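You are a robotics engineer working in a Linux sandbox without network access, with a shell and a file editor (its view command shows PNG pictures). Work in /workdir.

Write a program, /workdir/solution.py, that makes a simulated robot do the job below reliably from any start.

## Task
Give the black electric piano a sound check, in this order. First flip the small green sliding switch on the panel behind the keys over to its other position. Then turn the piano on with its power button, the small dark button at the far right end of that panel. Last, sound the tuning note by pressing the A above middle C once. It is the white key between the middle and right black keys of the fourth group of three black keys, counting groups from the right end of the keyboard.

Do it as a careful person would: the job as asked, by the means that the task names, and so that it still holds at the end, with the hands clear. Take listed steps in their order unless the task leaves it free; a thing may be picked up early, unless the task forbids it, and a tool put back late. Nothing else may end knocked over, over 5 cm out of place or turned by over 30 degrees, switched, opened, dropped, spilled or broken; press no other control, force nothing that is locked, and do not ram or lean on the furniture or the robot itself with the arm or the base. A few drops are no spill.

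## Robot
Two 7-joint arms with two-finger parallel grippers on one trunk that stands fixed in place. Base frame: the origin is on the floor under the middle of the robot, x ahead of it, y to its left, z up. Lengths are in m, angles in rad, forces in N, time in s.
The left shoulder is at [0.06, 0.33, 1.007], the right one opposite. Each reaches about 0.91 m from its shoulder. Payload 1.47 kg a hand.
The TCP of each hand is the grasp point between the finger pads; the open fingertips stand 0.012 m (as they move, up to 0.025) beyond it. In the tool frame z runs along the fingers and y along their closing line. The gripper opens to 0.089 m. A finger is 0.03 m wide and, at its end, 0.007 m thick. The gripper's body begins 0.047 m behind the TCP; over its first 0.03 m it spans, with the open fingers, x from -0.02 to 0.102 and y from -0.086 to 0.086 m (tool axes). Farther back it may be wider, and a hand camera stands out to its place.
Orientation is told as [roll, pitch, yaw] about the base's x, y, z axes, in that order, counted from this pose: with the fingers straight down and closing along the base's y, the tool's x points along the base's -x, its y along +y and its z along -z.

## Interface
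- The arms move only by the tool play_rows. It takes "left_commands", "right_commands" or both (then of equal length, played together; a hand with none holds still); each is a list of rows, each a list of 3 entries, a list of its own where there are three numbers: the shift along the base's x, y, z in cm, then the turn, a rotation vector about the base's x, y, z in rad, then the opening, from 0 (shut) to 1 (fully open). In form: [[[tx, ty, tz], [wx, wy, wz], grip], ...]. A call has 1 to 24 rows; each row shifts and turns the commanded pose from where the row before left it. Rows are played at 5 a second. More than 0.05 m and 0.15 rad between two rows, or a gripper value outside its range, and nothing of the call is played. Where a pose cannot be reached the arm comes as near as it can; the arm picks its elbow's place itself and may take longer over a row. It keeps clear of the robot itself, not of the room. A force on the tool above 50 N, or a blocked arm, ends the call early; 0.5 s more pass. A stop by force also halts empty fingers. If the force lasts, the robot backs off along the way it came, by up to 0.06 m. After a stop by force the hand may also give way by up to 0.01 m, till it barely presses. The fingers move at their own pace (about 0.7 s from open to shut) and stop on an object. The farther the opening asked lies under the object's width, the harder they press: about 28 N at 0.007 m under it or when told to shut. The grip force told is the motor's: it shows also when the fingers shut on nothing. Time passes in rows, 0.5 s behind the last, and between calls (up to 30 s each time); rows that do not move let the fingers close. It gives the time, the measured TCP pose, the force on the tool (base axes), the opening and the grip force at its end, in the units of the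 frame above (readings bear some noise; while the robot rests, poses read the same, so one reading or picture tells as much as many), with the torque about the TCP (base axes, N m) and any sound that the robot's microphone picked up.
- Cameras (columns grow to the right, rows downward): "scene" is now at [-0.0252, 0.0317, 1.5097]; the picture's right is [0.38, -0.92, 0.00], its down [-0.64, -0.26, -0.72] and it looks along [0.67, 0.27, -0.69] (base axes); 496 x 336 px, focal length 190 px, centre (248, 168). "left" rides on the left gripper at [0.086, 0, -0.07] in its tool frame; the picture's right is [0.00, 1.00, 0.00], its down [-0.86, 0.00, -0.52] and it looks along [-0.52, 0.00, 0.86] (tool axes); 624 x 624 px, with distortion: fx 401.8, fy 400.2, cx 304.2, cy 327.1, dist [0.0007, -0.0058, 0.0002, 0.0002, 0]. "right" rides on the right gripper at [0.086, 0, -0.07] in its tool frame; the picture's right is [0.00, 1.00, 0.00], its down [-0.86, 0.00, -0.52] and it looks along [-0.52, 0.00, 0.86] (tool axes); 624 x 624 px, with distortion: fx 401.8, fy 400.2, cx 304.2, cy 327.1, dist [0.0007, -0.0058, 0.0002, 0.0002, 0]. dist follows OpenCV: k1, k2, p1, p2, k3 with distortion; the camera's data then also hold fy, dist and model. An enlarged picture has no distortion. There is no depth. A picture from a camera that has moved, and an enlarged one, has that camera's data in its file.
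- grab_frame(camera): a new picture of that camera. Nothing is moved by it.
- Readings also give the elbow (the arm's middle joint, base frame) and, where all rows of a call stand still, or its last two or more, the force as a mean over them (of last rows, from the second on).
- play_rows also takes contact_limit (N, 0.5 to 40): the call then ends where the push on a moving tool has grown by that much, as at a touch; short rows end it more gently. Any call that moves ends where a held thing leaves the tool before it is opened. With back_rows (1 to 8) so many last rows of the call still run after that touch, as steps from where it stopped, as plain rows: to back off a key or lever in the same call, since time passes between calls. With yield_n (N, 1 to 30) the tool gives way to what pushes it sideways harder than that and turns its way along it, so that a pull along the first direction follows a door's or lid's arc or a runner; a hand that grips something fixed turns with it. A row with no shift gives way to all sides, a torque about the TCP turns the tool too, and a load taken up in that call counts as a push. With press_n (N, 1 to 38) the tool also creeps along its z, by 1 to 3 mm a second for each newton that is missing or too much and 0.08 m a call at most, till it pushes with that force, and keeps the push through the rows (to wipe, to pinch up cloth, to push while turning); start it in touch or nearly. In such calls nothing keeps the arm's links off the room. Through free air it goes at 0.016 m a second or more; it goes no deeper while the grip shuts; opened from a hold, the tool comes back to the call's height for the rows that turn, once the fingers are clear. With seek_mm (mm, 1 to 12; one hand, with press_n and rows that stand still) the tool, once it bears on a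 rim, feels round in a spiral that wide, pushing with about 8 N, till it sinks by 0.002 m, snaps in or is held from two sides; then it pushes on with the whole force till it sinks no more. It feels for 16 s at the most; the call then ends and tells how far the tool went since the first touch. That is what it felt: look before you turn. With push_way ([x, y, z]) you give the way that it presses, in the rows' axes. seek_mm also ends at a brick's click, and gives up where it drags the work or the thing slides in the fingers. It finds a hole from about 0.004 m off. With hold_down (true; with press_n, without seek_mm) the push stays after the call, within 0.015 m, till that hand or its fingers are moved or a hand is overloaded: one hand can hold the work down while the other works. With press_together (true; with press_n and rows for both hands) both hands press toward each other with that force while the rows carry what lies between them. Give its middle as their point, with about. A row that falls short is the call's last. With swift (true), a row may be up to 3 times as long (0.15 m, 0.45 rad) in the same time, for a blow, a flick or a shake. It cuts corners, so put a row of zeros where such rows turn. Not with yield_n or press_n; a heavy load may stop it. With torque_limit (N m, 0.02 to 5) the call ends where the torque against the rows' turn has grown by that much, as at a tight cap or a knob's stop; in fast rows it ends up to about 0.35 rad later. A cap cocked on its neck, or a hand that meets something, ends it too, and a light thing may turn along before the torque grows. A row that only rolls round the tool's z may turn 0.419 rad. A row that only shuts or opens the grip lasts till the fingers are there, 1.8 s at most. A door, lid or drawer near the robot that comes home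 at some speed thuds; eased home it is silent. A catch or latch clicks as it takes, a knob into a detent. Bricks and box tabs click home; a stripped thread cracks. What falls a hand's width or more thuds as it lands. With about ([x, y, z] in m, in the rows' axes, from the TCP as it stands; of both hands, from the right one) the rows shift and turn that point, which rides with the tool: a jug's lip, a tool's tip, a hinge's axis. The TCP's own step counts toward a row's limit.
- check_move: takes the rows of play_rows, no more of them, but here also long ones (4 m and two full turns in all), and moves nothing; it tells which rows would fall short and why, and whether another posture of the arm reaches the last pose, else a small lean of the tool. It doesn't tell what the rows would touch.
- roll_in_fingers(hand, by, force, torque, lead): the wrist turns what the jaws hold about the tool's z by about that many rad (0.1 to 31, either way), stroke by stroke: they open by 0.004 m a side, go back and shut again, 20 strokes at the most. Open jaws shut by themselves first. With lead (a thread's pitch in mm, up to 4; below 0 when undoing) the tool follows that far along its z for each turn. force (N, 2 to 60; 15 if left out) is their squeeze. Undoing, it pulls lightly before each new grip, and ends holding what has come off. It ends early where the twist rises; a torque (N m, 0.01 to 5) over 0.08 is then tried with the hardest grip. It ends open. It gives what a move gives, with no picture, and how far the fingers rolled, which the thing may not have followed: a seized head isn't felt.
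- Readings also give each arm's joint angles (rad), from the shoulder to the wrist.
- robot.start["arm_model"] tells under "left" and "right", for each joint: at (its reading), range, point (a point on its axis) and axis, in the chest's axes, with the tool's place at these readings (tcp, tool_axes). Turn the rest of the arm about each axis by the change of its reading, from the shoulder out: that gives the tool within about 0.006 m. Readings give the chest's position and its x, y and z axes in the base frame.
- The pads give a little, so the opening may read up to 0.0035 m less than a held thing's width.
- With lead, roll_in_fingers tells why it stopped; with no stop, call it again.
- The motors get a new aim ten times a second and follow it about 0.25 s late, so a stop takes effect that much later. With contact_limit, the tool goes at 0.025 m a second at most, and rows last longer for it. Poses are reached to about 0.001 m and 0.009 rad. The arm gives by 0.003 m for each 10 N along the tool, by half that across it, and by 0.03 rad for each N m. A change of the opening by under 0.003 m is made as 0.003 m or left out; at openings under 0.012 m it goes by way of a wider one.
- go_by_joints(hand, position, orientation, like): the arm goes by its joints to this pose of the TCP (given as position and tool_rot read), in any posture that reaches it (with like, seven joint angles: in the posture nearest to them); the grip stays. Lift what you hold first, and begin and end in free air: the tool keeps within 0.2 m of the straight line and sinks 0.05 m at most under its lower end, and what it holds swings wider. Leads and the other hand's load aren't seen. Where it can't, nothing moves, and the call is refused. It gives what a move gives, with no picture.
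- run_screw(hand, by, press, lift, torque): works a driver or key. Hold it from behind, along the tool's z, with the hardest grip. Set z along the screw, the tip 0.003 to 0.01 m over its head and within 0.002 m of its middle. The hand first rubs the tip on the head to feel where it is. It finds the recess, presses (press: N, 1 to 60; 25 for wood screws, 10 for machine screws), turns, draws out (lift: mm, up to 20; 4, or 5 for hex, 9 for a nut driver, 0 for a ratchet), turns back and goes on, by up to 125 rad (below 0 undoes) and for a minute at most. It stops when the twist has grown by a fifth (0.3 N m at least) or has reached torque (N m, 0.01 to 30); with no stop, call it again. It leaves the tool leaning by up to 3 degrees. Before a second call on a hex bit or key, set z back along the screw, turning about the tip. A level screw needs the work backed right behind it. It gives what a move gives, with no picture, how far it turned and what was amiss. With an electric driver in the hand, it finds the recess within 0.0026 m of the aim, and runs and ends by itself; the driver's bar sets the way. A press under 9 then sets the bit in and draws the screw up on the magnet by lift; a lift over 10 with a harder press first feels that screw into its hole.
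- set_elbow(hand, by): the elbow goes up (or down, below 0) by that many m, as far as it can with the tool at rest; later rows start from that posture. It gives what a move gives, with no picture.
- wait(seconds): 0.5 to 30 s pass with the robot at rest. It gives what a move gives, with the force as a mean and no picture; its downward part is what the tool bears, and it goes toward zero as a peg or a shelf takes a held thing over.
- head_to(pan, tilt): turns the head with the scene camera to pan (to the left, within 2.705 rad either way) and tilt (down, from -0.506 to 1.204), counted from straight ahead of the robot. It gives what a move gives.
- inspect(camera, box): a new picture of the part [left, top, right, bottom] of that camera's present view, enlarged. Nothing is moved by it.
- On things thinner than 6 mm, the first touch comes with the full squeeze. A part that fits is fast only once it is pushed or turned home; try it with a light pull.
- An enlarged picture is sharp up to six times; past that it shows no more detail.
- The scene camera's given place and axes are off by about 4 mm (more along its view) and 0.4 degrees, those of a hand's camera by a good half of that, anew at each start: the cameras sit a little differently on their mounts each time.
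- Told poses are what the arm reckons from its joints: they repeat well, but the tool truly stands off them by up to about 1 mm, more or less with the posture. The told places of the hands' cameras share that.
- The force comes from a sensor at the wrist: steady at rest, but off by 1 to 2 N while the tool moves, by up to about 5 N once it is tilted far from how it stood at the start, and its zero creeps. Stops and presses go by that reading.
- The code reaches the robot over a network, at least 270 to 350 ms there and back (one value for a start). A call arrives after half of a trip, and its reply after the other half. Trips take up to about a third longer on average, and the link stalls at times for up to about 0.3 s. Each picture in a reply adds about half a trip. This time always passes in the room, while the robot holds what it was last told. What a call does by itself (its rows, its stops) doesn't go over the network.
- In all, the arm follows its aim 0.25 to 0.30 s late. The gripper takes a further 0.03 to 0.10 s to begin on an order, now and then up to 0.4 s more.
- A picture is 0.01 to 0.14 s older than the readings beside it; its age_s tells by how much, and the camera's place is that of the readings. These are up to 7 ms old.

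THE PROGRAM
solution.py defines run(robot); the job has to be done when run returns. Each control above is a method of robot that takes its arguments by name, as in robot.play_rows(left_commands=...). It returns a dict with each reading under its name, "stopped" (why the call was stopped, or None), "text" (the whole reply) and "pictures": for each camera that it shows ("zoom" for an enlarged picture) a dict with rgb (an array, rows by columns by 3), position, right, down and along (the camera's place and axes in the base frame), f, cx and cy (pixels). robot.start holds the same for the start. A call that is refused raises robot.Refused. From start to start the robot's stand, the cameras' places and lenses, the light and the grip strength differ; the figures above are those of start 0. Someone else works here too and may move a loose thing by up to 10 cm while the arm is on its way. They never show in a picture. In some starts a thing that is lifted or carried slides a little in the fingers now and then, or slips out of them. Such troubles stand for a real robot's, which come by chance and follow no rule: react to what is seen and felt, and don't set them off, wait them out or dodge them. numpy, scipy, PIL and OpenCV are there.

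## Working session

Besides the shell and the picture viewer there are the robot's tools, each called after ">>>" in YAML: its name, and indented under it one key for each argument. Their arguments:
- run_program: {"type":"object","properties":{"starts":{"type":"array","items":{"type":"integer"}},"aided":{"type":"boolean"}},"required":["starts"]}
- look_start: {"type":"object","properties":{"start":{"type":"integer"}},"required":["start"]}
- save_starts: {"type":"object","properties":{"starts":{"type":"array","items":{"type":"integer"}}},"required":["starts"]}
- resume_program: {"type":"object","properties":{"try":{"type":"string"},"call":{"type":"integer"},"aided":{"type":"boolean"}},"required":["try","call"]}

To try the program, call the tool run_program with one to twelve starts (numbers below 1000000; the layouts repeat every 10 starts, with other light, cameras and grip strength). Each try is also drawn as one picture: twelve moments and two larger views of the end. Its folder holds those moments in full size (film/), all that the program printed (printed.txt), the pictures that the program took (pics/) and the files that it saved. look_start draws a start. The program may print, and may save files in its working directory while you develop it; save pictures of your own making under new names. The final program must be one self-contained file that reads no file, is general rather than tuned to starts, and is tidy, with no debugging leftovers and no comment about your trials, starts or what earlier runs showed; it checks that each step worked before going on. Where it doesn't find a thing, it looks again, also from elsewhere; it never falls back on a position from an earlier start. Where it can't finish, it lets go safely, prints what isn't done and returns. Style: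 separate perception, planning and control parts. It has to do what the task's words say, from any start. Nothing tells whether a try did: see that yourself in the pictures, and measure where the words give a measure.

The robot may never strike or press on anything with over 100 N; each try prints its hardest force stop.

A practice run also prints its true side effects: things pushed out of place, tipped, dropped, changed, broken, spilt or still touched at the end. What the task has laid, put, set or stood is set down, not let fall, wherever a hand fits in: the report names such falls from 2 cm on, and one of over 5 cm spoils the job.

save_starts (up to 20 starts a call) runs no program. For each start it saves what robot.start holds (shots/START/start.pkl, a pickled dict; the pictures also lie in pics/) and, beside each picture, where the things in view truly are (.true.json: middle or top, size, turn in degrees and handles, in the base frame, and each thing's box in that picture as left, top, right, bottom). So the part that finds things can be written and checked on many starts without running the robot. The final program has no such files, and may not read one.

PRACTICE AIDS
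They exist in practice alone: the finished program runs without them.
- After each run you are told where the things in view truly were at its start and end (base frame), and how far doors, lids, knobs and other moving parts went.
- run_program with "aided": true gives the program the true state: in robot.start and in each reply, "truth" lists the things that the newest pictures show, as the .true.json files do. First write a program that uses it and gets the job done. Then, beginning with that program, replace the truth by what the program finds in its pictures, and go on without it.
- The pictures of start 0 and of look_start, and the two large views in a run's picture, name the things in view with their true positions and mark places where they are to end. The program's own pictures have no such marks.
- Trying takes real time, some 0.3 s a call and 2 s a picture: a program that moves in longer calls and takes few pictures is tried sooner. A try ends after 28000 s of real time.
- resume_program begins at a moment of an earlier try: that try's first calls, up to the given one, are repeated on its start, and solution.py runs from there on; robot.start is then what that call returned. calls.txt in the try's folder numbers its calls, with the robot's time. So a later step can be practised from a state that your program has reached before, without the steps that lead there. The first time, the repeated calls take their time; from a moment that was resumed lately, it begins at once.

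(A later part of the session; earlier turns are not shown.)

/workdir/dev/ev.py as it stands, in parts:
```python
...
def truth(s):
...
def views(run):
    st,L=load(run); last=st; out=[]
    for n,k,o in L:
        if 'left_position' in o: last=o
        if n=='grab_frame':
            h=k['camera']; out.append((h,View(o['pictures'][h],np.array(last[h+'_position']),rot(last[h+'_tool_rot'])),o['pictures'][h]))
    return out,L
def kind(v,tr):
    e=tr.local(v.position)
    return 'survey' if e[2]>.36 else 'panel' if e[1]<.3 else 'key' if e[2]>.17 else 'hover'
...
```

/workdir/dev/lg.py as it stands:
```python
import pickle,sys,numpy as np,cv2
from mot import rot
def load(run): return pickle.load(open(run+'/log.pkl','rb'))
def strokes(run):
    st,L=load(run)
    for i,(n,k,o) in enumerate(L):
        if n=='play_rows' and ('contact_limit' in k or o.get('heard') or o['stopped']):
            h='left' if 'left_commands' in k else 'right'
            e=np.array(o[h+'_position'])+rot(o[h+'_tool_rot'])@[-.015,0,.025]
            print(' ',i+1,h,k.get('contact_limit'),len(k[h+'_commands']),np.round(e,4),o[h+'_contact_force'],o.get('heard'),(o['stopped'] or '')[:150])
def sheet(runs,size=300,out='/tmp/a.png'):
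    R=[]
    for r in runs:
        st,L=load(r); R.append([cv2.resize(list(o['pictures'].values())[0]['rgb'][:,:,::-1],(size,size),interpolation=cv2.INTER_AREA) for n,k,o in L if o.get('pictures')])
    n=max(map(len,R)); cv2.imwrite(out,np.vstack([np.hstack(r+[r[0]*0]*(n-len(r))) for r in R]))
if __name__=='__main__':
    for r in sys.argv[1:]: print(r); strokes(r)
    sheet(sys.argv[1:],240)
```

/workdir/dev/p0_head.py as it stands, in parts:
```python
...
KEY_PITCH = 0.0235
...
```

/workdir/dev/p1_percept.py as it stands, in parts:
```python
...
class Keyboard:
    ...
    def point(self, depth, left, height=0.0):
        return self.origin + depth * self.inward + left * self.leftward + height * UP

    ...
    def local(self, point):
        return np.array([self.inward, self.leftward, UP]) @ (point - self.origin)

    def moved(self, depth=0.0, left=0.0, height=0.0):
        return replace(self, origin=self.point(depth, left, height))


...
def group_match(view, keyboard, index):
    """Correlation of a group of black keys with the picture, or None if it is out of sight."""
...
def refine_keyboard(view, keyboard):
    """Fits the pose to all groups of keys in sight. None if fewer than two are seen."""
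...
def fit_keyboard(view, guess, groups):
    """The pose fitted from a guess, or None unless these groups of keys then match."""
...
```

```bash
cd /workdir/dev; cat build.sh; wc -l p*.py; cat p0_head.py p1_percept.py
```

```text
cd /workdir/dev
cat p0_head.py p1_percept.py p2_panel.py p3_plan.py p4_ctrl.py p5_job.py > sol.py
cat sol.py "$@" > ../solution.py
   49 p0_head.py
  206 p1_percept.py
  143 p2_panel.py
  102 p3_plan.py
  130 p4_ctrl.py
  139 p5_job.py
  246 per.py
 1015 total
"""Sound check of an electric piano: flip the green switch, power it on, play the tuning A.

The keyboard is found in the hand camera's pictures and gives a frame for everything else.
Each control is then found from close by and worked with the shut fingertips, under a force
limit, and the outcome is checked before the next step begins.
"""
from dataclasses import dataclass, replace

import cv2
import numpy as np
from scipy import ndimage, optimize
from scipy.spatial.transform import Rotation

UP = np.array([0.0, 0.0, 1.0])

# The gripper, in tool axes.
FINGERS_DOWN = np.diag([-1.0, 1.0, -1.0])
FINGER_HALF_WIDTH = 0.015
FINGER_REACH = 0.025
PRESSING_EDGE = np.array([-FINGER_HALF_WIDTH, 0.0, FINGER_REACH])  # lowest when leaning ahead
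CAMERA_MOUNT = np.array([0.086, 0.0, -0.07])

# The instrument. Depths count from the keys' front edge, heights from the white keys' tops.
KEY_PITCH = 0.0235
OCTAVE = 7 * KEY_PITCH
KEY_LENGTH = 0.148
KEY_DIP = 0.010
BLACK_FRONT = 0.050
BLACK_WIDTH = 0.0125
BLACK_HEIGHT = 0.012
BLACK_KEY_SEAMS = (1, 2, 3, 5, 6)  # white-key seams that bear a black key, leftward from B|C
CASE_END = 0.065                   # how far the case goes on past the last B key
PANEL_HEIGHT = 0.032
PANEL_FRONT = 0.160
CONTROL_ROW = 0.200
PANEL_BACK = 0.320
KNOB_SIZE = (0.022, 0.016)
KNOB_HEIGHT = 0.0095
SWITCH_TRAVEL = 0.012
BUTTON_RADIUS = 0.011
BUTTON_HEIGHT = 0.004

TUNING_GROUP = 4                   # which group of three black keys, counted from the right


class Trouble(Exception):
    """The job cannot go on."""


# ------------------------------------------------------------------------------------------
# Perception
# ------------------------------------------------------------------------------------------

GOOD_MATCH = 0.58      # correlation from which a group of black keys counts as seen


class View:
    """A hand camera's picture, with the pose of the shut gripper that partly hides it."""

    def __init__(self, picture, tcp, axes):
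        self.rgb = np.asarray(picture["rgb"], np.float32)
        self.grey = self.rgb.mean(axis=2)
        self.position = np.array(picture["position"], float)
        self.frame = np.array([picture["right"], picture["down"], picture["along"]], float)
        self.focal = np.array([picture["f"], picture.get("fy", picture["f"])])
        self.centre = np.array([picture["cx"], picture["cy"]])
        self.distortion = np.array(picture.get("dist", np.zeros(5)), float)
        self.tcp, self.axes = tcp, axes

    def pixels(self, points):
        rays = (points - self.position) @ self.frame.T
        x, y = np.moveaxis(rays[..., :2] / np.maximum(rays[..., 2:], 1e-3), -1, 0).clip(-2, 2)
        k1, k2, p1, p2, k3 = self.distortion
        r2 = np.minimum(x * x + y * y, 1.5)
        radial = 1 + r2 * (k1 + r2 * (k2 + r2 * k3))
        bent = np.stack([x * radial + 2 * p1 * x * y + p2 * (r2 + 2 * x * x),
                         y * radial + 2 * p2 * x * y + p1 * (r2 + 2 * y * y)], axis=-1)
        return (bent * self.focal + self.centre).astype(np.float32)

    def sample(self, points, colour=False):
        """The picture's values at a 2-D array of points in the base frame."""
        return cv2.remap(self.rgb if colour else self.grey, self.pixels(points), None,
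                         cv2.INTER_LINEAR, borderMode=cv2.BORDER_REPLICATE)

    def sees(self, points):
        """Which points lie inside the picture and are not behind the fingers."""
        pixels = self.pixels(points)
        inside = ((pixels > 1) & (pixels < np.array(self.grey.shape[::-1]) - 2)).all(axis=-1)
        eye = (self.position - self.tcp) @ self.axes
        rays = (points - self.position) @ self.axes
        on_fingers = eye + rays * (FINGER_HALF_WIDTH - eye[0]) / np.minimum(rays[..., :1], -1e-6)
        across, ahead = np.abs(on_fingers[..., 1]), on_fingers[..., 2]
        half_span = np.where(ahead > 0.007, 0.011, 0.017 + 1.8 * np.maximum(0, -0.014 - ahead))
        return inside & ~((ahead < FINGER_REACH) & (across < half_span))


@dataclass(frozen=True)
class Keyboard:
    """A frame on the white keys' tops, at the front end of a seam between a B and a C key.

    Its coordinates are depth (away from the player), left (toward the low notes) and height.
    """
    origin: np.ndarray
    yaw: float

    @property
    def inward(self):
        return np.array([np.cos(self.yaw), np.sin(self.yaw), 0.0])

    @property
    def leftward(self):
        return np.cross(UP, self.inward)

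    def point(self, depth, left, height=0.0):
        return self.origin + depth * self.inward + left * self.leftward + height * UP

    def grid(self, depths, lefts, height=0.0):
        return self.point(depths[:, None, None], lefts[None, :, None], height)

    def local(self, point):
        return np.array([self.inward, self.leftward, UP]) @ (point - self.origin)

    def moved(self, depth=0.0, left=0.0, height=0.0):
        return replace(self, origin=self.point(depth, left, height))


def standardised(values):
    values = values - values.mean()
    return values / (values.std() + 1e-6)


def blackness(depth, left, softness):
    """1 on a black key's footprint and 0 off it, with a ramp between."""
    seams = np.array(BLACK_KEY_SEAMS) * KEY_PITCH
    aside = np.abs(np.mod(left, OCTAVE)[..., None] - seams).min(axis=-1)
    inside = np.minimum(BLACK_WIDTH / 2 - aside, depth - BLACK_FRONT)
    return np.clip(0.5 + inside / softness, 0, 1)


def expected_keys(view, keyboard, depths, lefts):
    """How bright the white keys' plane should look, the black keys' parallax included."""
    eye = keyboard.local(view.position)
    depth, left = np.meshgrid(depths, lefts, indexing="ij")
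    black = [blackness(depth + (eye[0] - depth) * share, left + (eye[1] - left) * share, 0.003)
             for share in np.linspace(0, BLACK_HEIGHT / eye[2], 3)]
    from_seam = np.abs(np.mod(left + KEY_PITCH / 2, KEY_PITCH) - KEY_PITCH / 2)
    return (1 - np.max(black, axis=0)) * (1 - 0.3 * np.exp(-(from_seam / 0.0012) ** 2))


def group_lefts(index, step):
    """Places across one group of black keys. Even indices are threes, odd ones are twos."""
    octave, is_pair = divmod(index, 2)
    first, last = (4, 7) if is_pair else (0, 4)
    return octave * OCTAVE + np.arange(first * KEY_PITCH, last * KEY_PITCH, step)


def group_match(view, keyboard, index):
    """Correlation of a group of black keys with the picture, or None if it is out of sight."""
    depths, lefts = np.arange(0.065, 0.130, 0.002), group_lefts(index, 0.001)
    points = keyboard.grid(depths, lefts)
    rows = view.sees(points).all(axis=1)
    if rows.mean() < 0.4:
        return None
    seen = view.sample(points)[rows]
    expected = expected_keys(view, keyboard, depths, lefts)[rows]
    return float(np.mean(standardised(seen) * standardised(expected)))


def group_is_there(view, keyboard, index):
    match = group_match(view, keyboard, index)
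    return match is not None and match > GOOD_MATCH


def search_keyboard(view):
    """The rough pose at which two octaves of keys look most like the picture."""
    step = 0.003
    depths, lefts = np.arange(0.004, KEY_LENGTH, step), np.arange(0, 2 * OCTAVE, step)
    template = 1 - blackness(*np.meshgrid(depths, lefts, indexing="ij"), 2 * step)
    best_score, best = -1.0, None
    for distance in np.geomspace(0.30, 0.80, 34):
        below = view.position + view.frame[2] * distance / -view.frame[2, 2]
        span = np.arange(-0.9 * distance, 0.9 * distance, step)
        level = view.sample(Keyboard(below, 0.0).grid(span, span))
        middle = -span[0] / step
        for yaw in np.radians(np.arange(-24, 25, 4)):
            turn = cv2.getRotationMatrix2D((middle, middle), -np.degrees(yaw), 1.0)
            turned = cv2.warpAffine(level, turn, level.shape, borderMode=cv2.BORDER_REPLICATE)
            scores = cv2.matchTemplate(turned, template.astype(np.float32), cv2.TM_CCOEFF_NORMED)
            _, score, _, (column, row) = cv2.minMaxLoc(scores)
            if score > best_score:
                best_score = score
                best = Keyboard(below, yaw).moved(span[row] - depths[0], span[column])
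    return best


def refine_keyboard(view, keyboard):
    """Fits the pose to all groups of keys in sight. None if fewer than two are seen."""
    groups = [i for i in range(-12, 16) if (group_match(view, keyboard, i) or 0) > 0.35]
    if len(groups) < 2:
        return None
    depths = np.arange(0.008, 0.120, 0.002)
    patches = []
    for index in groups:
        lefts = group_lefts(index, 0.001)
        mask = view.sees(keyboard.grid(depths, lefts))
        expected = expected_keys(view, keyboard, depths, lefts)
        patches.append((lefts, mask, standardised(expected[mask])))
    pivot = np.mean([lefts.mean() for lefts, _, _ in patches])
    anchor = keyboard.point(BLACK_FRONT, pivot)
    to_camera = (view.position - anchor) / (view.position - anchor)[2]

    def posed(change):
        place = anchor + np.array([change[0], change[1], 0.0]) + change[2] * to_camera
        return Keyboard(place, keyboard.yaw + 5 * change[3]).moved(-BLACK_FRONT, -pivot)

    def mismatch(change):
        trial = posed(change)
        return -sum(np.mean(standardised(view.sample(trial.grid(depths, lefts))[mask]) * expected)
                    for lefts, mask, expected in patches)

    simplex = np.vstack([np.zeros(4), 0.003 * np.eye(4)])
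    fit = optimize.minimize(mismatch, simplex[0], method="Nelder-Mead",
                            options={"initial_simplex": simplex, "xatol": 1e-4, "fatol": 1e-4})
    return posed(fit.x)


def fit_keyboard(view, guess, groups):
    """The pose fitted from a guess, or None unless these groups of keys then match."""
    keyboard = refine_keyboard(view, guess)
    keyboard = keyboard and refine_keyboard(view, keyboard)
    if keyboard and all(group_is_there(view, keyboard, index) for index in groups):
        return keyboard
    return None


def anchor_at_right_end(view, keyboard):
    """The same keyboard, counted from its rightmost group of three black keys.

    None unless the picture shows that no more groups follow.
    """
    while True:
        pair, three = group_match(view, keyboard, -1), group_match(view, keyboard, -2)
        if pair is None or three is None:
            return None
        if (pair + three) / 2 < GOOD_MATCH and three < GOOD_MATCH:
            return keyboard
        keyboard = keyboard.moved(left=-OCTAVE)


def find_keyboard(view):
    """The keyboard's frame at its rightmost group of three black keys, or None."""
    keyboard = fit_keyboard(view, search_keyboard(view), range(4))
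    return keyboard and anchor_at_right_end(view, keyboard)
```

```bash
cd /workdir/dev; cat p2_panel.py p3_plan.py
```

```text
def finger_offset(view):
    """How far along the tool's y the shut fingertips appear off their known place, or None.

    This is the camera's mounting error. It needs white keys behind the fingertips.
    """
    step, half_thickness = 0.0002, 0.0062
    across, ahead = np.arange(-0.016, 0.016, step), np.arange(0.007, 0.014, 0.0005)
    in_tool = np.stack(np.broadcast_arrays(FINGER_HALF_WIDTH, across, ahead[:, None]), axis=-1)
    profile = np.log(view.sample(view.tcp + in_tool @ view.axes.T).mean(axis=0) + 5)
    slope = ndimage.gaussian_filter1d(profile, 2.5, order=1) / step
    offsets = np.arange(-0.008, 0.008, step / 2)
    darkens = -np.interp(offsets - half_thickness, across, slope)
    brightens = np.interp(offsets + half_thickness, across, slope)
    edges = np.sqrt(darkens.clip(0) * brightens.clip(0))
    return float(offsets[edges.argmax()]) if edges.max() > 100 else None


def seam_offset(view, keyboard, left):
    """How far to the left the seams round the key at `left` lie from their places, or None."""
    step = 0.00025
    lefts = left + np.arange(-3 * KEY_PITCH, 3 * KEY_PITCH, step)
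    points = keyboard.grid(np.arange(0.012, BLACK_FRONT - 0.008, 0.001), lefts)
    brightness = np.log(ndimage.gaussian_filter(view.sample(points), 1.5) + 5)
    lines = ndimage.black_tophat(brightness, size=(1, int(0.005 / step)))
    visible = view.sees(points)
    profile = (lines * visible).sum(axis=0) / np.maximum(visible.sum(axis=0), 1)
    seams = left + np.arange(-2.5, 3) * KEY_PITCH
    offsets = np.arange(-0.008, 0.008, step / 2)
    scores = np.sqrt(np.interp(offsets[:, None] + seams, lefts, profile)).mean(axis=1)
    return float(offsets[scores.argmax()]) if scores.max() > 1.5 * np.median(scores) else None


@dataclass(frozen=True)
class Blob:
    """A patch on the panel: its middle and size in keyboard coordinates."""
    depth: float
    left: float
    length: float
    width: float
    fill: float


class PanelMap:
    """A strip of the panel as seen from straight above, at some height over its top."""
    STEP = 0.0005

    def __init__(self, view, keyboard, depths, height=0.0):
        middle = keyboard.local(view.position)[1]
        self.depths = np.arange(*depths, self.STEP)
        self.lefts = np.arange(max(middle - 0.2, -CASE_END + 0.015), middle + 0.2, self.STEP)
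        points = keyboard.grid(self.depths, self.lefts, PANEL_HEIGHT + height)
        self.rgb = cv2.GaussianBlur(view.sample(points, colour=True), (0, 0), 0.8)
        self.visible = view.sees(points)

    def tint(self, channel):
        """How far a colour channel exceeds red, beyond what it does on the bare panel."""
        excess = np.log((self.rgb[..., channel] + 12) / (self.rgb[..., 0] + 12))
        return excess - np.median(excess[self.visible])

    def print_marks(self):
        """Where there is white lettering, the letters of a word joined."""
        grey = self.rgb.min(axis=2)
        strokes = ndimage.white_tophat(grey, size=int(0.006 / self.STEP)) * self.visible
        nearby_peak = ndimage.maximum_filter(strokes, size=int(0.012 / self.STEP))
        letters = strokes > np.maximum(0.5 * nearby_peak, 0.2 * np.percentile(strokes, 99.9))
        return ndimage.binary_closing(letters, np.ones((1, int(0.004 / self.STEP))))

    def blobs(self, mask):
        """The connected patches of a mask that are wholly in sight."""
        labels, _ = ndimage.label(mask & self.visible)
        rim = ~ndimage.binary_erosion(self.visible)
        found = []
        for number, (rows, columns) in enumerate(ndimage.find_objects(labels), start=1):
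            patch = labels[rows, columns] == number
            if not (patch & rim[rows, columns]).any():
                found.append(Blob(self.depths[rows].mean(), self.lefts[columns].mean(),
                                  patch.shape[0] * self.STEP, patch.shape[1] * self.STEP,
                                  patch.mean()))
        return found

    def words(self):
        return [blob for blob in self.blobs(self.print_marks())
                if 0.008 < blob.width < 0.028 and 0.0015 < blob.length < 0.014]


@dataclass(frozen=True)
class Switch:
    """The knob's middle in keyboard coordinates, and the way it can go: +1 is inward."""
    depth: float
    left: float
    free_way: int


def find_switch(view, keyboard):
    """The green knob, and on which side its track is free, told by the labels at both ends."""
    strip = (PANEL_FRONT, CONTROL_ROW + 0.045)
    panel = PanelMap(view, keyboard, strip, KNOB_HEIGHT / 2)
    green = ndimage.gaussian_filter(panel.tint(1), 1.5)
    nearby_peak = ndimage.maximum_filter(green, size=int(0.02 / panel.STEP))
    knobs = [blob for blob in panel.blobs(green > np.maximum(0.5 * nearby_peak, 0.1))
             if blob.fill > 0.7
             and np.allclose([blob.length, blob.width], KNOB_SIZE, rtol=0.45, atol=0)]
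    if len(knobs) != 1:
        return None
    knob = knobs[0]
    labels = [word.depth - knob.depth for word in PanelMap(view, keyboard, strip).words()
              if abs(word.left - knob.left) < 0.008
              and abs(word.depth - knob.depth) > KNOB_SIZE[0] / 2 + 0.002]
    if not labels or not min(labels) < 0 < max(labels):
        return None
    to_track_middle = (min(labels) + max(labels)) / 2
    return Switch(knob.depth, knob.left, 1 if to_track_middle > 0 else -1)


def find_power_button(view, keyboard):
    """The middle of the labelled button at the panel's far right end, in the base frame."""
    panel = PanelMap(view, keyboard, (PANEL_FRONT, CONTROL_ROW + 0.03), BUTTON_HEIGHT)
    at_the_end = [word for word in panel.words() if word.left < 0.04 and word.length > 0.004]
    if len(at_the_end) != 1:
        return None
    return keyboard.point(at_the_end[0].depth, at_the_end[0].left, PANEL_HEIGHT + BUTTON_HEIGHT)


def display_is_lit(view, keyboard):
    """Whether the display behind the controls glows. None if it isn't seen."""
    panel = PanelMap(view, keyboard, (CONTROL_ROW + 0.04, PANEL_BACK))
    grey = panel.rgb.mean(axis=2)
    strokes = ndimage.white_tophat(grey, size=int(0.012 / panel.STEP))
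    glowing = (strokes > 70) & (panel.tint(2) > 0) & panel.visible
    if glowing.sum() * panel.STEP ** 2 > 1e-4:
        return True
    glass = ndimage.gaussian_filter(panel.tint(2), 2) > 0.2
    if any(blob.width > 0.06 and blob.length > 0.015 for blob in panel.blobs(glass)):
        return False
    return None


def find_power_state(view, keyboard):
    """Whether the display is lit and where the power button is, or None if it can't be told."""
    lit, button = display_is_lit(view, keyboard), find_power_button(view, keyboard)
    return None if lit is None or (button is None and not lit) else (lit, button)


# ------------------------------------------------------------------------------------------
# Planning
# ------------------------------------------------------------------------------------------

SIDE = {"left": 1, "right": -1}
HOVER = 0.022          # the fingertips wait this far over what they will touch
KEY_HOVER = 0.015
KEY_LEANS = (0.3, 0.5)
KEY_PRESS_DEPTH = 0.011
LEANS = (0.65, 0.75, 0.85)
BUTTON_LEANS = (0.35, 0.5, 0.65, 0.8, 0.9)


@dataclass(frozen=True)
class Pose:
    position: np.ndarray
    axes: np.ndarray

    @property
    def edge(self):
        return self.position + self.axes @ PRESSING_EDGE

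    def shifted(self, shift):
        return replace(self, position=self.position + shift)


def hand_axes(lean, heading, spin=np.pi):
    """Fingers leaning toward the heading. At a half turn of spin the camera is on the far side."""
    return Rotation.from_euler("zyz", [spin, -lean, heading]).as_matrix() @ FINGERS_DOWN


def edge_at(point, lean, heading):
    axes = hand_axes(lean, heading)
    return Pose(point - axes @ PRESSING_EDGE, axes)


def camera_at(point, lean, heading):
    axes = hand_axes(lean, heading)
    return Pose(point - axes @ CAMERA_MOUNT, axes)


def rest_pose(hand, spin=np.pi):
    return Pose(np.array([0.38, 0.35 * SIDE[hand], 1.17]), hand_axes(0.0, 0.0, spin))


def survey_poses():
    """High views for the left hand over the room in front of the robot."""
    return [camera_at(np.array([x, y, z]), lean, 0.0)
            for x, y, z, lean in ((0.50, 0.10, 1.35, 0.62), (0.52, 0.00, 1.31, 0.66),
                                  (0.50, 0.30, 1.35, 0.62), (0.44, 0.10, 1.30, 0.85),
                                  (0.58, 0.08, 1.28, 0.55), (0.48, -0.08, 1.30, 0.70))]


def panel_views(keyboard):
    """For each of some viewpoints over the panel's right end, the poses that give it."""
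    for depth, left, height in ((-0.01, 0.100, 0.22), (0.01, 0.115, 0.20), (-0.03, 0.075, 0.25),
                                (0.0, 0.120, 0.25), (-0.01, 0.050, 0.19), (-0.01, 0.20, 0.23)):
        eye = keyboard.point(CONTROL_ROW + depth, left, PANEL_HEIGHT + height)
        yield [camera_at(eye, lean, keyboard.yaw) for lean in LEANS]


def key_views(keyboard, key_left):
    """The same for viewpoints over a key."""
    for depth, aside, height in ((0.06, 0.0, 0.22), (0.04, -0.04, 0.24), (0.05, 0.02, 0.19)):
        eye = keyboard.point(depth, key_left + aside, height)
        yield [camera_at(eye, lean, keyboard.yaw) for lean in KEY_LEANS]


def switch_approaches(keyboard, switch):
    """Poses over the bare panel from which the leaning fingertips can push the knob."""
    for lean in LEANS:
        overhang = KNOB_HEIGHT * np.tan(lean) ** -switch.free_way
        depth = switch.depth - switch.free_way * (KNOB_SIZE[0] / 2 + overhang + 0.005)
        yield edge_at(keyboard.point(depth, switch.left, PANEL_HEIGHT + HOVER), lean, keyboard.yaw)


def button_approaches(button, shoulder):
    """Poses over the button, leaning away from the shoulder for reach, the most upright first.

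    The edge comes down a little short of the middle, so the sloping tips cover the rest.
    """
    away = (button - shoulder) * [1, 1, 0]
    spot = button + HOVER * UP - 0.002 * away / np.linalg.norm(away)
    return [edge_at(spot, lean, np.arctan2(away[1], away[0])) for lean in BUTTON_LEANS]


def key_approaches(keyboard, key_left):
    """Poses over the broad front of a white key, clear of the black keys."""
    spot = keyboard.point(KEY_PRESS_DEPTH, key_left, KEY_HOVER)
    return [edge_at(spot, lean, keyboard.yaw) for lean in KEY_LEANS]


def tuning_key():
    """The index of the tuning note's group of black keys, and how far left the key's middle is.

    The key lies between the group's middle and right black keys.
    """
    octave = TUNING_GROUP - 1
    right_black, middle_black = BLACK_KEY_SEAMS[:2]
    return 2 * octave, octave * OCTAVE + (right_black + middle_black) / 2 * KEY_PITCH
```

```bash
cd /workdir/dev; cat p4_ctrl.py p5_job.py; cat wrap.py
```

```text
# ------------------------------------------------------------------------------------------
# Control
# ------------------------------------------------------------------------------------------

MAX_ROWS = 24
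ROW_SHIFT = 0.04
ROW_TURN = 0.14
STROKE_ROW = 0.002
ARM_GIVE = 0.001       # m for each N, with the arm reaching far out
REACH_MARGIN = 0.025


def row(shift, turn=(0.0, 0.0, 0.0)):
    return [(100 * np.asarray(shift)).tolist(), np.asarray(turn).tolist(), 0.0]


def gap(start, goal):
    turn = Rotation.from_matrix(goal.axes @ start.axes.T).as_rotvec()
    return goal.position - start.position, turn


@dataclass(frozen=True)
class Stroke:
    """What came of a force-limited move."""
    met_resistance: bool
    clicked: bool


class Arms:
    """Both arms, with shut fingers. One works at a time while the other rests."""

    def __init__(self, robot):
        self.robot = robot
        self.readings = robot.start
        self.hand = None
        chest = np.array(robot.start["chest position"])
        self.shoulders = {hand: chest + robot.start["arm_model"][hand]["point"][0]
                          for hand in SIDE}

    @property
    def pose(self):
        turn = Rotation.from_euler("xyz", self.readings[f"{self.hand}_tool_rot"]).as_matrix()
        return Pose(np.array(self.readings[f"{self.hand}_position"]), turn @ FINGERS_DOWN)

    def play(self, rows, **options):
        self.readings = self.robot.play_rows(**{f"{self.hand}_commands": rows}, **options)
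        return self.readings

    def look(self):
        picture = self.robot.grab_frame(camera=self.hand)["pictures"][self.hand]
        return View(picture, self.pose.position, self.pose.axes)

    def move(self, goal):
        """Goes straight to a pose through free air and makes sure that it got there."""
        for _ in range(3):
            shift, turn = gap(self.pose, goal)
            count = int(max(np.linalg.norm(shift) / ROW_SHIFT, np.linalg.norm(turn) / ROW_TURN)) + 1
            stopped = self.play([row(shift / count, turn / count)] * min(count, MAX_ROWS))["stopped"]
            shift, turn = gap(self.pose, goal)
            if np.linalg.norm(shift) < 0.003 and np.linalg.norm(turn) < 0.03:
                return
            if stopped:
                raise Trouble(f"the {self.hand} hand was stopped on its way: {stopped}")
        raise Trouble(f"the {self.hand} hand does not get to its place")

    def can_follow(self, path):
        rows = [row(*gap(start, goal)) for start, goal in zip([self.pose] + path, path)]
        reply = self.robot.check_move(**{f"{self.hand}_commands": rows})
        return "every row is in reach" in reply["text"]

    def can_reach(self, goal):
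        """Whether the arm gets to the pose and a little farther out."""
        outward = goal.position - self.shoulders[self.hand]
        beyond = goal.shifted(REACH_MARGIN * outward / np.linalg.norm(outward))
        return self.can_follow([goal, beyond])

    def move_to_first(self, poses):
        """Goes to the first of the poses that is within reach. False if there is none."""
        for pose in poses:
            if self.can_reach(pose):
                self.move(pose)
                return True
        return False

    def stroke(self, way, length, force):
        """Moves slowly along `way` until the push has grown by `force`.

        Whatever is to be pushed must be met, and at the end of its travel, within `length`.
        """
        length += force * ARM_GIVE
        count = min(int(length / STROKE_ROW) + 1, MAX_ROWS)
        reply = self.play([row(length / count * way)] * count, contact_limit=force)
        return Stroke(bool(reply["stopped"]), "click" in str(reply.get("heard")))

    def lift(self, height):
        self.play([row(height / 3 * UP)] * 3)

    def get_ready(self):
        """Brings both hands to rest, turning each wrist toward the middle of its range."""
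        for hand in ("right", "left"):
            self.hand = hand
            model = self.robot.start["arm_model"][hand]
            way = -np.sign(model["at"][-1] * model["axis"][-1][2])
            halfway, rest = rest_pose(hand, way * np.pi / 2), rest_pose(hand)
            if self.can_follow([halfway, rest]):
                self.move(halfway)
            else:
                turn = Rotation.from_matrix(rest.axes @ FINGERS_DOWN).as_euler("xyz")
                self.readings = self.robot.go_by_joints(
                    hand=hand, position=rest.position.tolist(), orientation=turn.tolist())
            self.move(rest)

    def nearest_hand(self, point):
        return min(SIDE, key=lambda hand: np.linalg.norm(point - self.shoulders[hand]))

    def use(self, hand):
        """Makes this the working hand, after taking the other one back."""
        if hand != self.hand:
            self.withdraw()
            self.hand = hand

    def withdraw(self):
        """Lifts the working hand clear and takes it back to rest."""
        rest = rest_pose(self.hand)
        height = min(0.08, rest.position[2] - 0.15 - self.pose.position[2])
        if height > 0.005:
            self.lift(height)
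        self.move(rest)


# ------------------------------------------------------------------------------------------
# The job
# ------------------------------------------------------------------------------------------

TOUCH_FORCE = 4.0
PUSH_FORCES = (10.0, 20.0, 35.0)   # the gentlest first
KEY_FORCES = (8.0, 16.0)


class SoundCheck:
    def __init__(self, arms):
        self.arms = arms
        self.keyboard = None
        self.survey_poses = survey_poses()

    def survey(self):
        """Finds the keyboard from high up, each time from a viewpoint not used before."""
        self.arms.use("left")
        self.arms.withdraw()
        while self.survey_poses:
            if self.arms.move_to_first([self.survey_poses.pop(0)]):
                self.keyboard = find_keyboard(self.arms.look())
                if self.keyboard:
                    return
        raise Trouble("the keyboard's right end was not found")

    def look_for(self, what, near, viewpoints, find):
        """Looks from one viewpoint after another with the hand that suits the spot `near`.

        If none of them shows the thing, the keyboard is found anew and they are tried again.
        """
        for survey_anew in (self.keyboard is None, True):
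            if survey_anew:
                self.survey()
            self.arms.use(self.arms.nearest_hand(self.keyboard.point(*near)))
            for poses in viewpoints(self.keyboard):
                if self.arms.move_to_first(poses):
                    found = find(self.arms.look(), self.keyboard)
                    if found is not None:
                        return found
        raise Trouble(f"{what} was not found")

    def approach(self, what, poses):
        if not self.arms.move_to_first(poses):
            raise Trouble(f"{what} is out of reach")

    def look_at_switch(self):
        return self.look_for("the green switch", (CONTROL_ROW, OCTAVE), panel_views, find_switch)

    def push_knob(self, switch, force):
        """Feels for the panel beside the knob, then pushes the knob just clear of the panel."""
        arms, way = self.arms, switch.free_way * self.keyboard.inward
        self.approach("the switch", switch_approaches(self.keyboard, switch))
        if arms.stroke(-UP, HOVER + 0.015, TOUCH_FORCE).met_resistance:
            arms.play([row(0.0015 * UP)])
            arms.stroke(way, SWITCH_TRAVEL + 0.014, force)
        arms.play([row(-0.004 * way), row(0.015 * UP), row(0.015 * UP)])

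    def flip_switch(self):
        switch = at_first = self.look_at_switch()
        for force in PUSH_FORCES:
            self.push_knob(switch, force)
            switch = self.look_at_switch()
            if switch.free_way != at_first.free_way:
                return
        raise Trouble("the switch does not go over")

    def look_at_power(self):
        return self.look_for("the power button or the display", (CONTROL_ROW, 0.0),
                             panel_views, find_power_state)

    def power_on(self):
        arms = self.arms
        lit, button = self.look_at_power()
        for force in PUSH_FORCES:
            if lit:
                break
            self.approach("the power button", button_approaches(button, arms.shoulders[arms.hand]))
            arms.stroke(-UP, HOVER + 0.014, force)
            arms.lift(0.05)
            lit, button = self.look_at_power()
        if not lit:
            raise Trouble("the display stays dark")

    def centre_on_key(self, key_left):
        """Steers the hovering fingertips to the key's middle, judging both in one picture."""
        arms, keyboard = self.arms, self.keyboard
        for tolerance in np.linspace(0.0012, 0.003, 6):
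            view = arms.look()
            fingers, seams = finger_offset(view), seam_offset(view, keyboard, key_left)
            if fingers is None or seams is None:
                arms.play([row(0.001 * keyboard.inward - 0.001 * UP)])
                continue
            seen_at = keyboard.local(arms.pose.edge + fingers * view.axes[:, 1])[1]
            miss = key_left + seams - seen_at
            if abs(miss) < tolerance:
                return
            arms.play([row(miss * keyboard.leftward)])
        raise Trouble("the fingertips could not be lined up with the key")

    def press_key(self):
        """Goes on down without lifting until the key has bottomed, so that it sounds only once."""
        for force in KEY_FORCES:
            to_bottom = self.keyboard.local(self.arms.pose.edge)[2] + KEY_DIP
            press = self.arms.stroke(-UP, to_bottom + 0.010, force)
            sunk = -self.keyboard.local(self.arms.pose.edge)[2]
            if press.clicked or (press.met_resistance and sunk > 0.8 * KEY_DIP):
                return
        raise Trouble("the key was neither heard nor felt to go down")

    def sound_tuning_note(self):
        group, key_left = tuning_key()
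        self.keyboard = self.look_for(
            "the A key", (0.0, key_left), lambda keyboard: key_views(keyboard, key_left),
            lambda view, keyboard: fit_keyboard(view, keyboard, [group]))
        self.approach("the A key", key_approaches(self.keyboard, key_left))
        self.centre_on_key(key_left)
        self.press_key()


def run(robot):
    arms = Arms(robot)
    check = SoundCheck(arms)
    to_do = {"flip the green switch": check.flip_switch,
             "turn the piano on": check.power_on,
             "sound the A above middle C": check.sound_tuning_note}
    try:
        arms.get_ready()
        for name, step in list(to_do.items()):
            step()
            del to_do[name]
    except (Trouble, robot.Refused) as trouble:
        print(f"Not done: {', '.join(to_do)} ({trouble}).")
    try:
        arms.withdraw()
    except (Trouble, robot.Refused) as trouble:
        print(f"The {arms.hand} hand is not back at rest ({trouble}).")
    if not to_do:
        print("The sound check is done.")


# ---- development logging only
import pickle as _pk
_run = run
class _Rec:
    def __init__(s, r): s._r = r; s.log = []; s.start = r.start; s.Refused = r.Refused
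    def __getattr__(s, n):
        f = getattr(s._r, n)
        def g(**k):
            o = f(**k); s.log.append((n, k, o)); return o
        return g
def run(robot):
    r = _Rec(robot)
    try: _run(r)
    finally: _pk.dump((robot.start, r.log), open('log.pkl', 'wb'))
```

```bash
cd /workdir/dev; cat stress.py; cat ev.py; ls ../runs
```

```text
from ev import *
import copy, collections
rng=np.random.default_rng(int(sys.argv[1]))
def aug(pic):
    im=pic['rgb'].astype(np.float32)/255
    p=dict(gain=rng.uniform(.5,1.5),cast=rng.uniform(.87,1.13,3),blur=rng.uniform(.01,1.3),noise=rng.uniform(0,6),gamma=rng.uniform(.8,1.25),haze=rng.uniform(0,.12))
    im=cv2.GaussianBlur(im,(0,0),p['blur'])**p['gamma']*p['gain']*p['cast']+p['haze']
    im=im*255+rng.normal(0,p['noise'],im.shape)
    return dict(pic,rgb=im.clip(0,255).astype(np.uint8)),{k:np.round(v,2).tolist() for k,v in p.items()}
C=collections.Counter(); E=collections.defaultdict(list)
for run in sys.argv[2:]:
    s=int(re.search(r'start(\d+)',run).group(1)); tr=truth(s); V,L=views(run); n=0
    for h,v0,pic in V:
        kd=kind(v0,tr); n+=kd=='panel'
        for rep in range(dict(survey=2,panel=4,key=2,hover=6)[kd]):
            q,p=aug(pic); v=View(q,v0.tcp,v0.axes)
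            def note(name,res):
                C[name,res]+=1
                if res!='ok': print(s,name,res,p)
            if kd=='survey':
                k=find_keyboard(v)
                if find_keyboard(v0) is None: continue
                note('survey','none' if k is None else 'ok' if np.abs(tr.local(k.origin)).max()<.012 else 'WRONG')
            elif kd=='panel':
                k=tr.moved(*rng.normal(0,.003,3)); sw=find_switch(v,k); b=find_power_button(v,k); d=display_is_lit(v,k)
                note('switch','none' if sw is None else 'ok' if sw.free_way==(1 if n==1 else -1) else 'WRONG')
                note('button','none' if b is None else 'ok' if np.abs(tr.local(b)[:2]-[.191,.008]).max()<.012 else 'WRONG')
                note('display','none' if d is None else 'ok' if d==(n==4) else 'WRONG')
            elif kd=='key':
                k=fit_keyboard(v,tr.moved(*rng.normal(0,.004,3)),[6]); key=k
                note('key','none' if k is None else 'ok' if np.abs(tr.local(k.point(0,.529))-[0,.529,0]).max()<.009 else 'WRONG')
            else:
                f0,s0=finger_offset(v0),seam_offset(v0,tr,22.5*KEY_PITCH); f,se=finger_offset(v),seam_offset(v,tr,22.5*KEY_PITCH)
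                note('finger','none' if f is None else 'ok' if abs(f-f0)<.0007 else 'WRONG')
                note('seam','none' if se is None else 'ok' if abs(se-s0)<.0007 else 'WRONG')
print(sorted(C.items()))
import sys,json,glob,re,numpy as np
import sol
from sol import *
from lg import load
from mot import rot
def truth(s):
    T={t['name']:t for t in json.load(open(f'/workdir/shots/{s%10}/pics/000_left.true.json'))['things']}
    k=T['piano a four key']; h=np.array(k['handles'][0])
    b=None
    for q in (s%10,s%10+10):
        for t in json.load(open(f'/workdir/shots/{q}/pics/000_left.true.json'))['things']:
            if t['name']=='piano mode switch': b=np.array(t['centre'])
    d=b-h; yaw=np.arctan2(d[1],d[0])-np.arctan2(-.3708,.170)
    return Keyboard(h,yaw).moved(-.025,-22.5*KEY_PITCH)
def views(run):
    st,L=load(run); last=st; out=[]
    for n,k,o in L:
        if 'left_position' in o: last=o
        if n=='grab_frame':
            h=k['camera']; out.append((h,View(o['pictures'][h],np.array(last[h+'_position']),rot(last[h+'_tool_rot'])),o['pictures'][h]))
    return out,L
def kind(v,tr):
    e=tr.local(v.position)
    return 'survey' if e[2]>.36 else 'panel' if e[1]<.3 else 'key' if e[2]>.17 else 'hover'
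mm=lambda x: np.round(np.asarray(x)*1000,1).tolist()
if __name__=='__main__':
  for run in sys.argv[1:]:
    s=int(re.search(r'start(\d+)',run).group(1)); tr=truth(s); V,L=views(run); txt=[]
    ks=''.join(kind(v,tr)[0] for h,v,_ in V)
    for n,k,o in L:
        if n=='play_rows':
            h='left' if 'left_commands' in k else 'right'
            if 'contact_limit' in k:
                e=tr.local(np.array(o[h+'_position'])+rot(o[h+'_tool_rot'])@PRESSING_EDGE)
                if e[1]>.4: e=e-[KEY_PRESS_DEPTH,22.5*KEY_PITCH,0]; nm='key'
                elif e[1]<.06: e=e-[.191,.0088,.036]; nm='btn'+h[0].upper()
                else: e=e-[.195,.158,.032]; nm='sw'
                txt.append(f"{nm}{int(k['contact_limit'])}{mm(e)}{'' if o['stopped'] else ' NOSTOP'} {o.get('heard','')}")
            elif o.get('heard') or o['stopped']: txt.append(f"EXTRA {o.get('heard')} {o['stopped']}")
    print(s,ks,' | '.join(txt))
002_start3
003_start4
004_start3
005_start0
006_start2
006_start4
006_start7
007_start20
007_start21
007_start23
007_start25
007_start26
007_start28
007_start29
008_start31
```

```bash
cd /workdir/dev; cat > kv.py <<'EOF'
from ev import *
import itertools
for run in sys.argv[1:]:
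    s=int(re.search(r'start(\d+)',run).group(1)); tr=truth(s); V,L=views(run)
    for h,v,pic in V:
        if kind(v,tr)=='key':
            out=[]
            for name,ax in (('depth',0),('left',1),('height',2)):
                r=''
                for d in np.arange(-.014,.0141,.002):
                    sh=np.zeros(3); sh[ax]=d
                    k=fit_keyboard(v,tr.moved(*sh),[6])
                    r+='-' if k is None else 'o' if np.abs(tr.local(k.point(0,.529))-[0,.529,0]).max()<.009 else 'X'
                out.append(f'{name} {r}')
            print(s,*out)
EOF
time python kv.py ../runs/007_start2{0,1,3,8}
```

```text
20 depth ooooooooooooooo left ----oooooo----- height ooooooooooooooo
21 depth ooooooooooooooo left --ooooooo------ height ooooooooooooooo
23 depth ooooooooooooooo left ------ooooooo-- height ooooooooooooooo
28 depth ooooooooooooooo left -----oooooo---- height ooooooooooooooo
real	0m26.915s
user	0m26.927s
sys	0m0.132s
```

```bash
cd /workdir/dev; python - <<'EOF'
s=open('p1_percept.py').read()
old='''    keyboard = refine_keyboard(view, guess)
    keyboard = keyboard and refine_keyboard(view, keyboard)
'''
new='''    def likeness(trial):
        return sum(group_match(view, trial, index) or 0 for index in groups)

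    shifted = [guess.moved(left=shift) for shift in np.linspace(-0.018, 0.018, 13)]
    keyboard = refine_keyboard(view, max(shifted, key=likeness))
    keyboard = keyboard and refine_keyboard(view, keyboard)
'''
assert old in s
open('p1_percept.py','w').write(s.replace(old,new))
s=open('p0_head.py').read()
s=s.replace('BUTTON_RADIUS = 0.011\n','')
open('p0_head.py','w').write(s)
EOF
sh build.sh wrap.py
cat > kv2.py <<'EOF'
from ev import *
for run in sys.argv[1:]:
    s=int(re.search(r'start(\d+)',run).group(1)); tr=truth(s); V,L=views(run)
    for h,v,pic in V:
        if kind(v,tr)=='key':
            print(s,'groups',[None if (m:=group_match(v,tr,i)) is None else round(m,2) for i in range(3,10)], 'fit', end=' ')
            k0=fit_keyboard(v,tr,[6])
            print([None if (m:=group_match(v,k0,i)) is None else round(m,2) for i in range(3,10)])
            print('   one key off', [[None if (m:=group_match(v,k0.moved(left=d*KEY_PITCH),i)) is None else round(m,2) for i in range(5,8)] for d in (-2,-1,1,2,3,4)])
            for G in ([6],[5,6,7]):
                r=''
                for d in np.arange(-.06,.0601,.004):
                    k=fit_keyboard(v,tr.moved(0,d,0),G)
                    r+='-' if k is None else 'o' if np.abs(tr.local(k.point(0,.529))-[0,.529,0]).max()<.009 else 'X'
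                print('  ',G,r)
EOF
time python kv2.py ../runs/007_start2{0,1,3,8}
```

```text
20 groups [None, None, 0.85, 0.8, 0.64, None, None] fit [None, None, 0.88, 0.8, 0.87, None, None]
   one key off [[-0.18, 0.13, -0.15], [-0.19, 0.14, -0.15], [-0.02, 0.06, -0.3], [-0.05, 0.03, None], [0.68, 0.23, None], [0.65, 0.34, None]]
   [6] ---------oooooooooooo----------
   [5, 6, 7] ---------oooooooooooo----------
21 groups [None, None, 0.61, 0.67, 0.74, None, None] fit [None, None, 0.9, 0.83, 0.88, None, None]
   one key off [[-0.21, 0.13, -0.14], [-0.19, 0.16, -0.12], [-0.02, 0.09, -0.29], [-0.05, 0.05, None], [0.7, 0.26, None], [0.69, 0.36, None]]
   [6] --------ooooooooooooo----------
   [5, 6, 7] --------ooooooooooooo----------
23 groups [None, None, 0.61, 0.57, 0.78, None, None] fit [None, None, 0.87, 0.82, 0.88, None, None]
   one key off [[-0.21, 0.14, -0.15], [-0.22, 0.15, -0.14], [-0.04, 0.06, -0.31], [-0.04, 0.03, None], [0.7, 0.23, None], [0.67, 0.35, None]]
   [6] ----------ooooooooooooo--------
   [5, 6, 7] ----------ooooooooooooo--------
28 groups [None, None, 0.87, 0.84, 0.82, None, None] fit [None, None, 0.89, 0.84, 0.88, None, None]
   one key off [[-0.2, 0.13, -0.17], [-0.19, 0.15, -0.14], [-0.04, 0.04, -0.31], [-0.05, 0.01, None], [0.71, 0.23, None], [0.66, 0.38, None]]
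   [6] ----------oooooooooooo---------
   [5, 6, 7] ----------oooooooooooo---------
real	0m27.545s
user	0m27.516s
sys	0m0.140s
```

```bash
cd /workdir/dev; (python stress.py 5 ../runs/007_start2{0,1,3} > s1.txt & python stress.py 6 ../runs/007_start2{5,6} ../runs/006_start4 > s2.txt &  python stress.py 7 ../runs/007_start2{8,9} ../runs/006_start7 > s3.txt; wait); cat s1.txt s2.txt s3.txt; python - <<'EOF'
import json
for s in (0,5,8):
    T=json.load(open(f'/workdir/shots/{s}/pics/000_scene.true.json'))
    print(s,[(t['name'],t.get('centre',t.get('top')),t.get('size')) for t in T['things']])
EOF
```

```text
[(('button', 'ok'), 48), (('display', 'ok'), 48), (('finger', 'ok'), 30), (('key', 'ok'), 6), (('seam', 'ok'), 30), (('survey', 'ok'), 6), (('switch', 'ok'), 48)]
[(('button', 'ok'), 48), (('display', 'ok'), 48), (('finger', 'ok'), 30), (('key', 'ok'), 6), (('seam', 'ok'), 30), (('survey', 'ok'), 6), (('switch', 'ok'), 48)]
29 display none {'gain': 0.53, 'cast': [0.92, 0.9, 1.07], 'blur': 0.29, 'noise': 5.28, 'gamma': 1.15, 'haze': 0.1}
[(('button', 'ok'), 48), (('display', 'none'), 1), (('display', 'ok'), 47), (('finger', 'ok'), 36), (('key', 'ok'), 6), (('seam', 'ok'), 36), (('survey', 'ok'), 6), (('switch', 'ok'), 48)]
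0 [('piano mode switch', [0.721, 0.091, 0.867], None), ('piano a four key', [0.601, 0.468, 0.82], None), ('vinyl record', [0.675, -0.607, 0.814], [0.3, 0.3, 0.002])]
5 [('piano mode switch', [0.726, 0.084, 0.867], None), ('piano power button', [0.718, -0.066, 0.864], None), ('piano a four key', [0.601, 0.458, 0.82], None)]
8 [('piano mode switch', [0.712, 0.244, 0.867], None), ('piano power button', [0.72, 0.094, 0.864], None), ('piano a four key', [0.55, 0.604, 0.82], None), ('piano d six key', [0.568, 0.37, 0.82], None), ('piano g six key', [0.573, 0.299, 0.82], None), ('piano e six key', [0.578, 0.345, 0.82], None), ('piano f six key', [0.579, 0.325, 0.82], None), ('piano a six key', [0.575, 0.276, 0.82], None), ('piano c six key', [0.574, 0.395, 0.82], None), ('piano b five key', [0.573, 0.415, 0.82], None), ('piano a five key', [0.563, 0.44, 0.82], None), ('piano b six key', [0.585, 0.251, 0.82], None), ('piano g five key', [0.561, 0.463, 0.82], None)]
```

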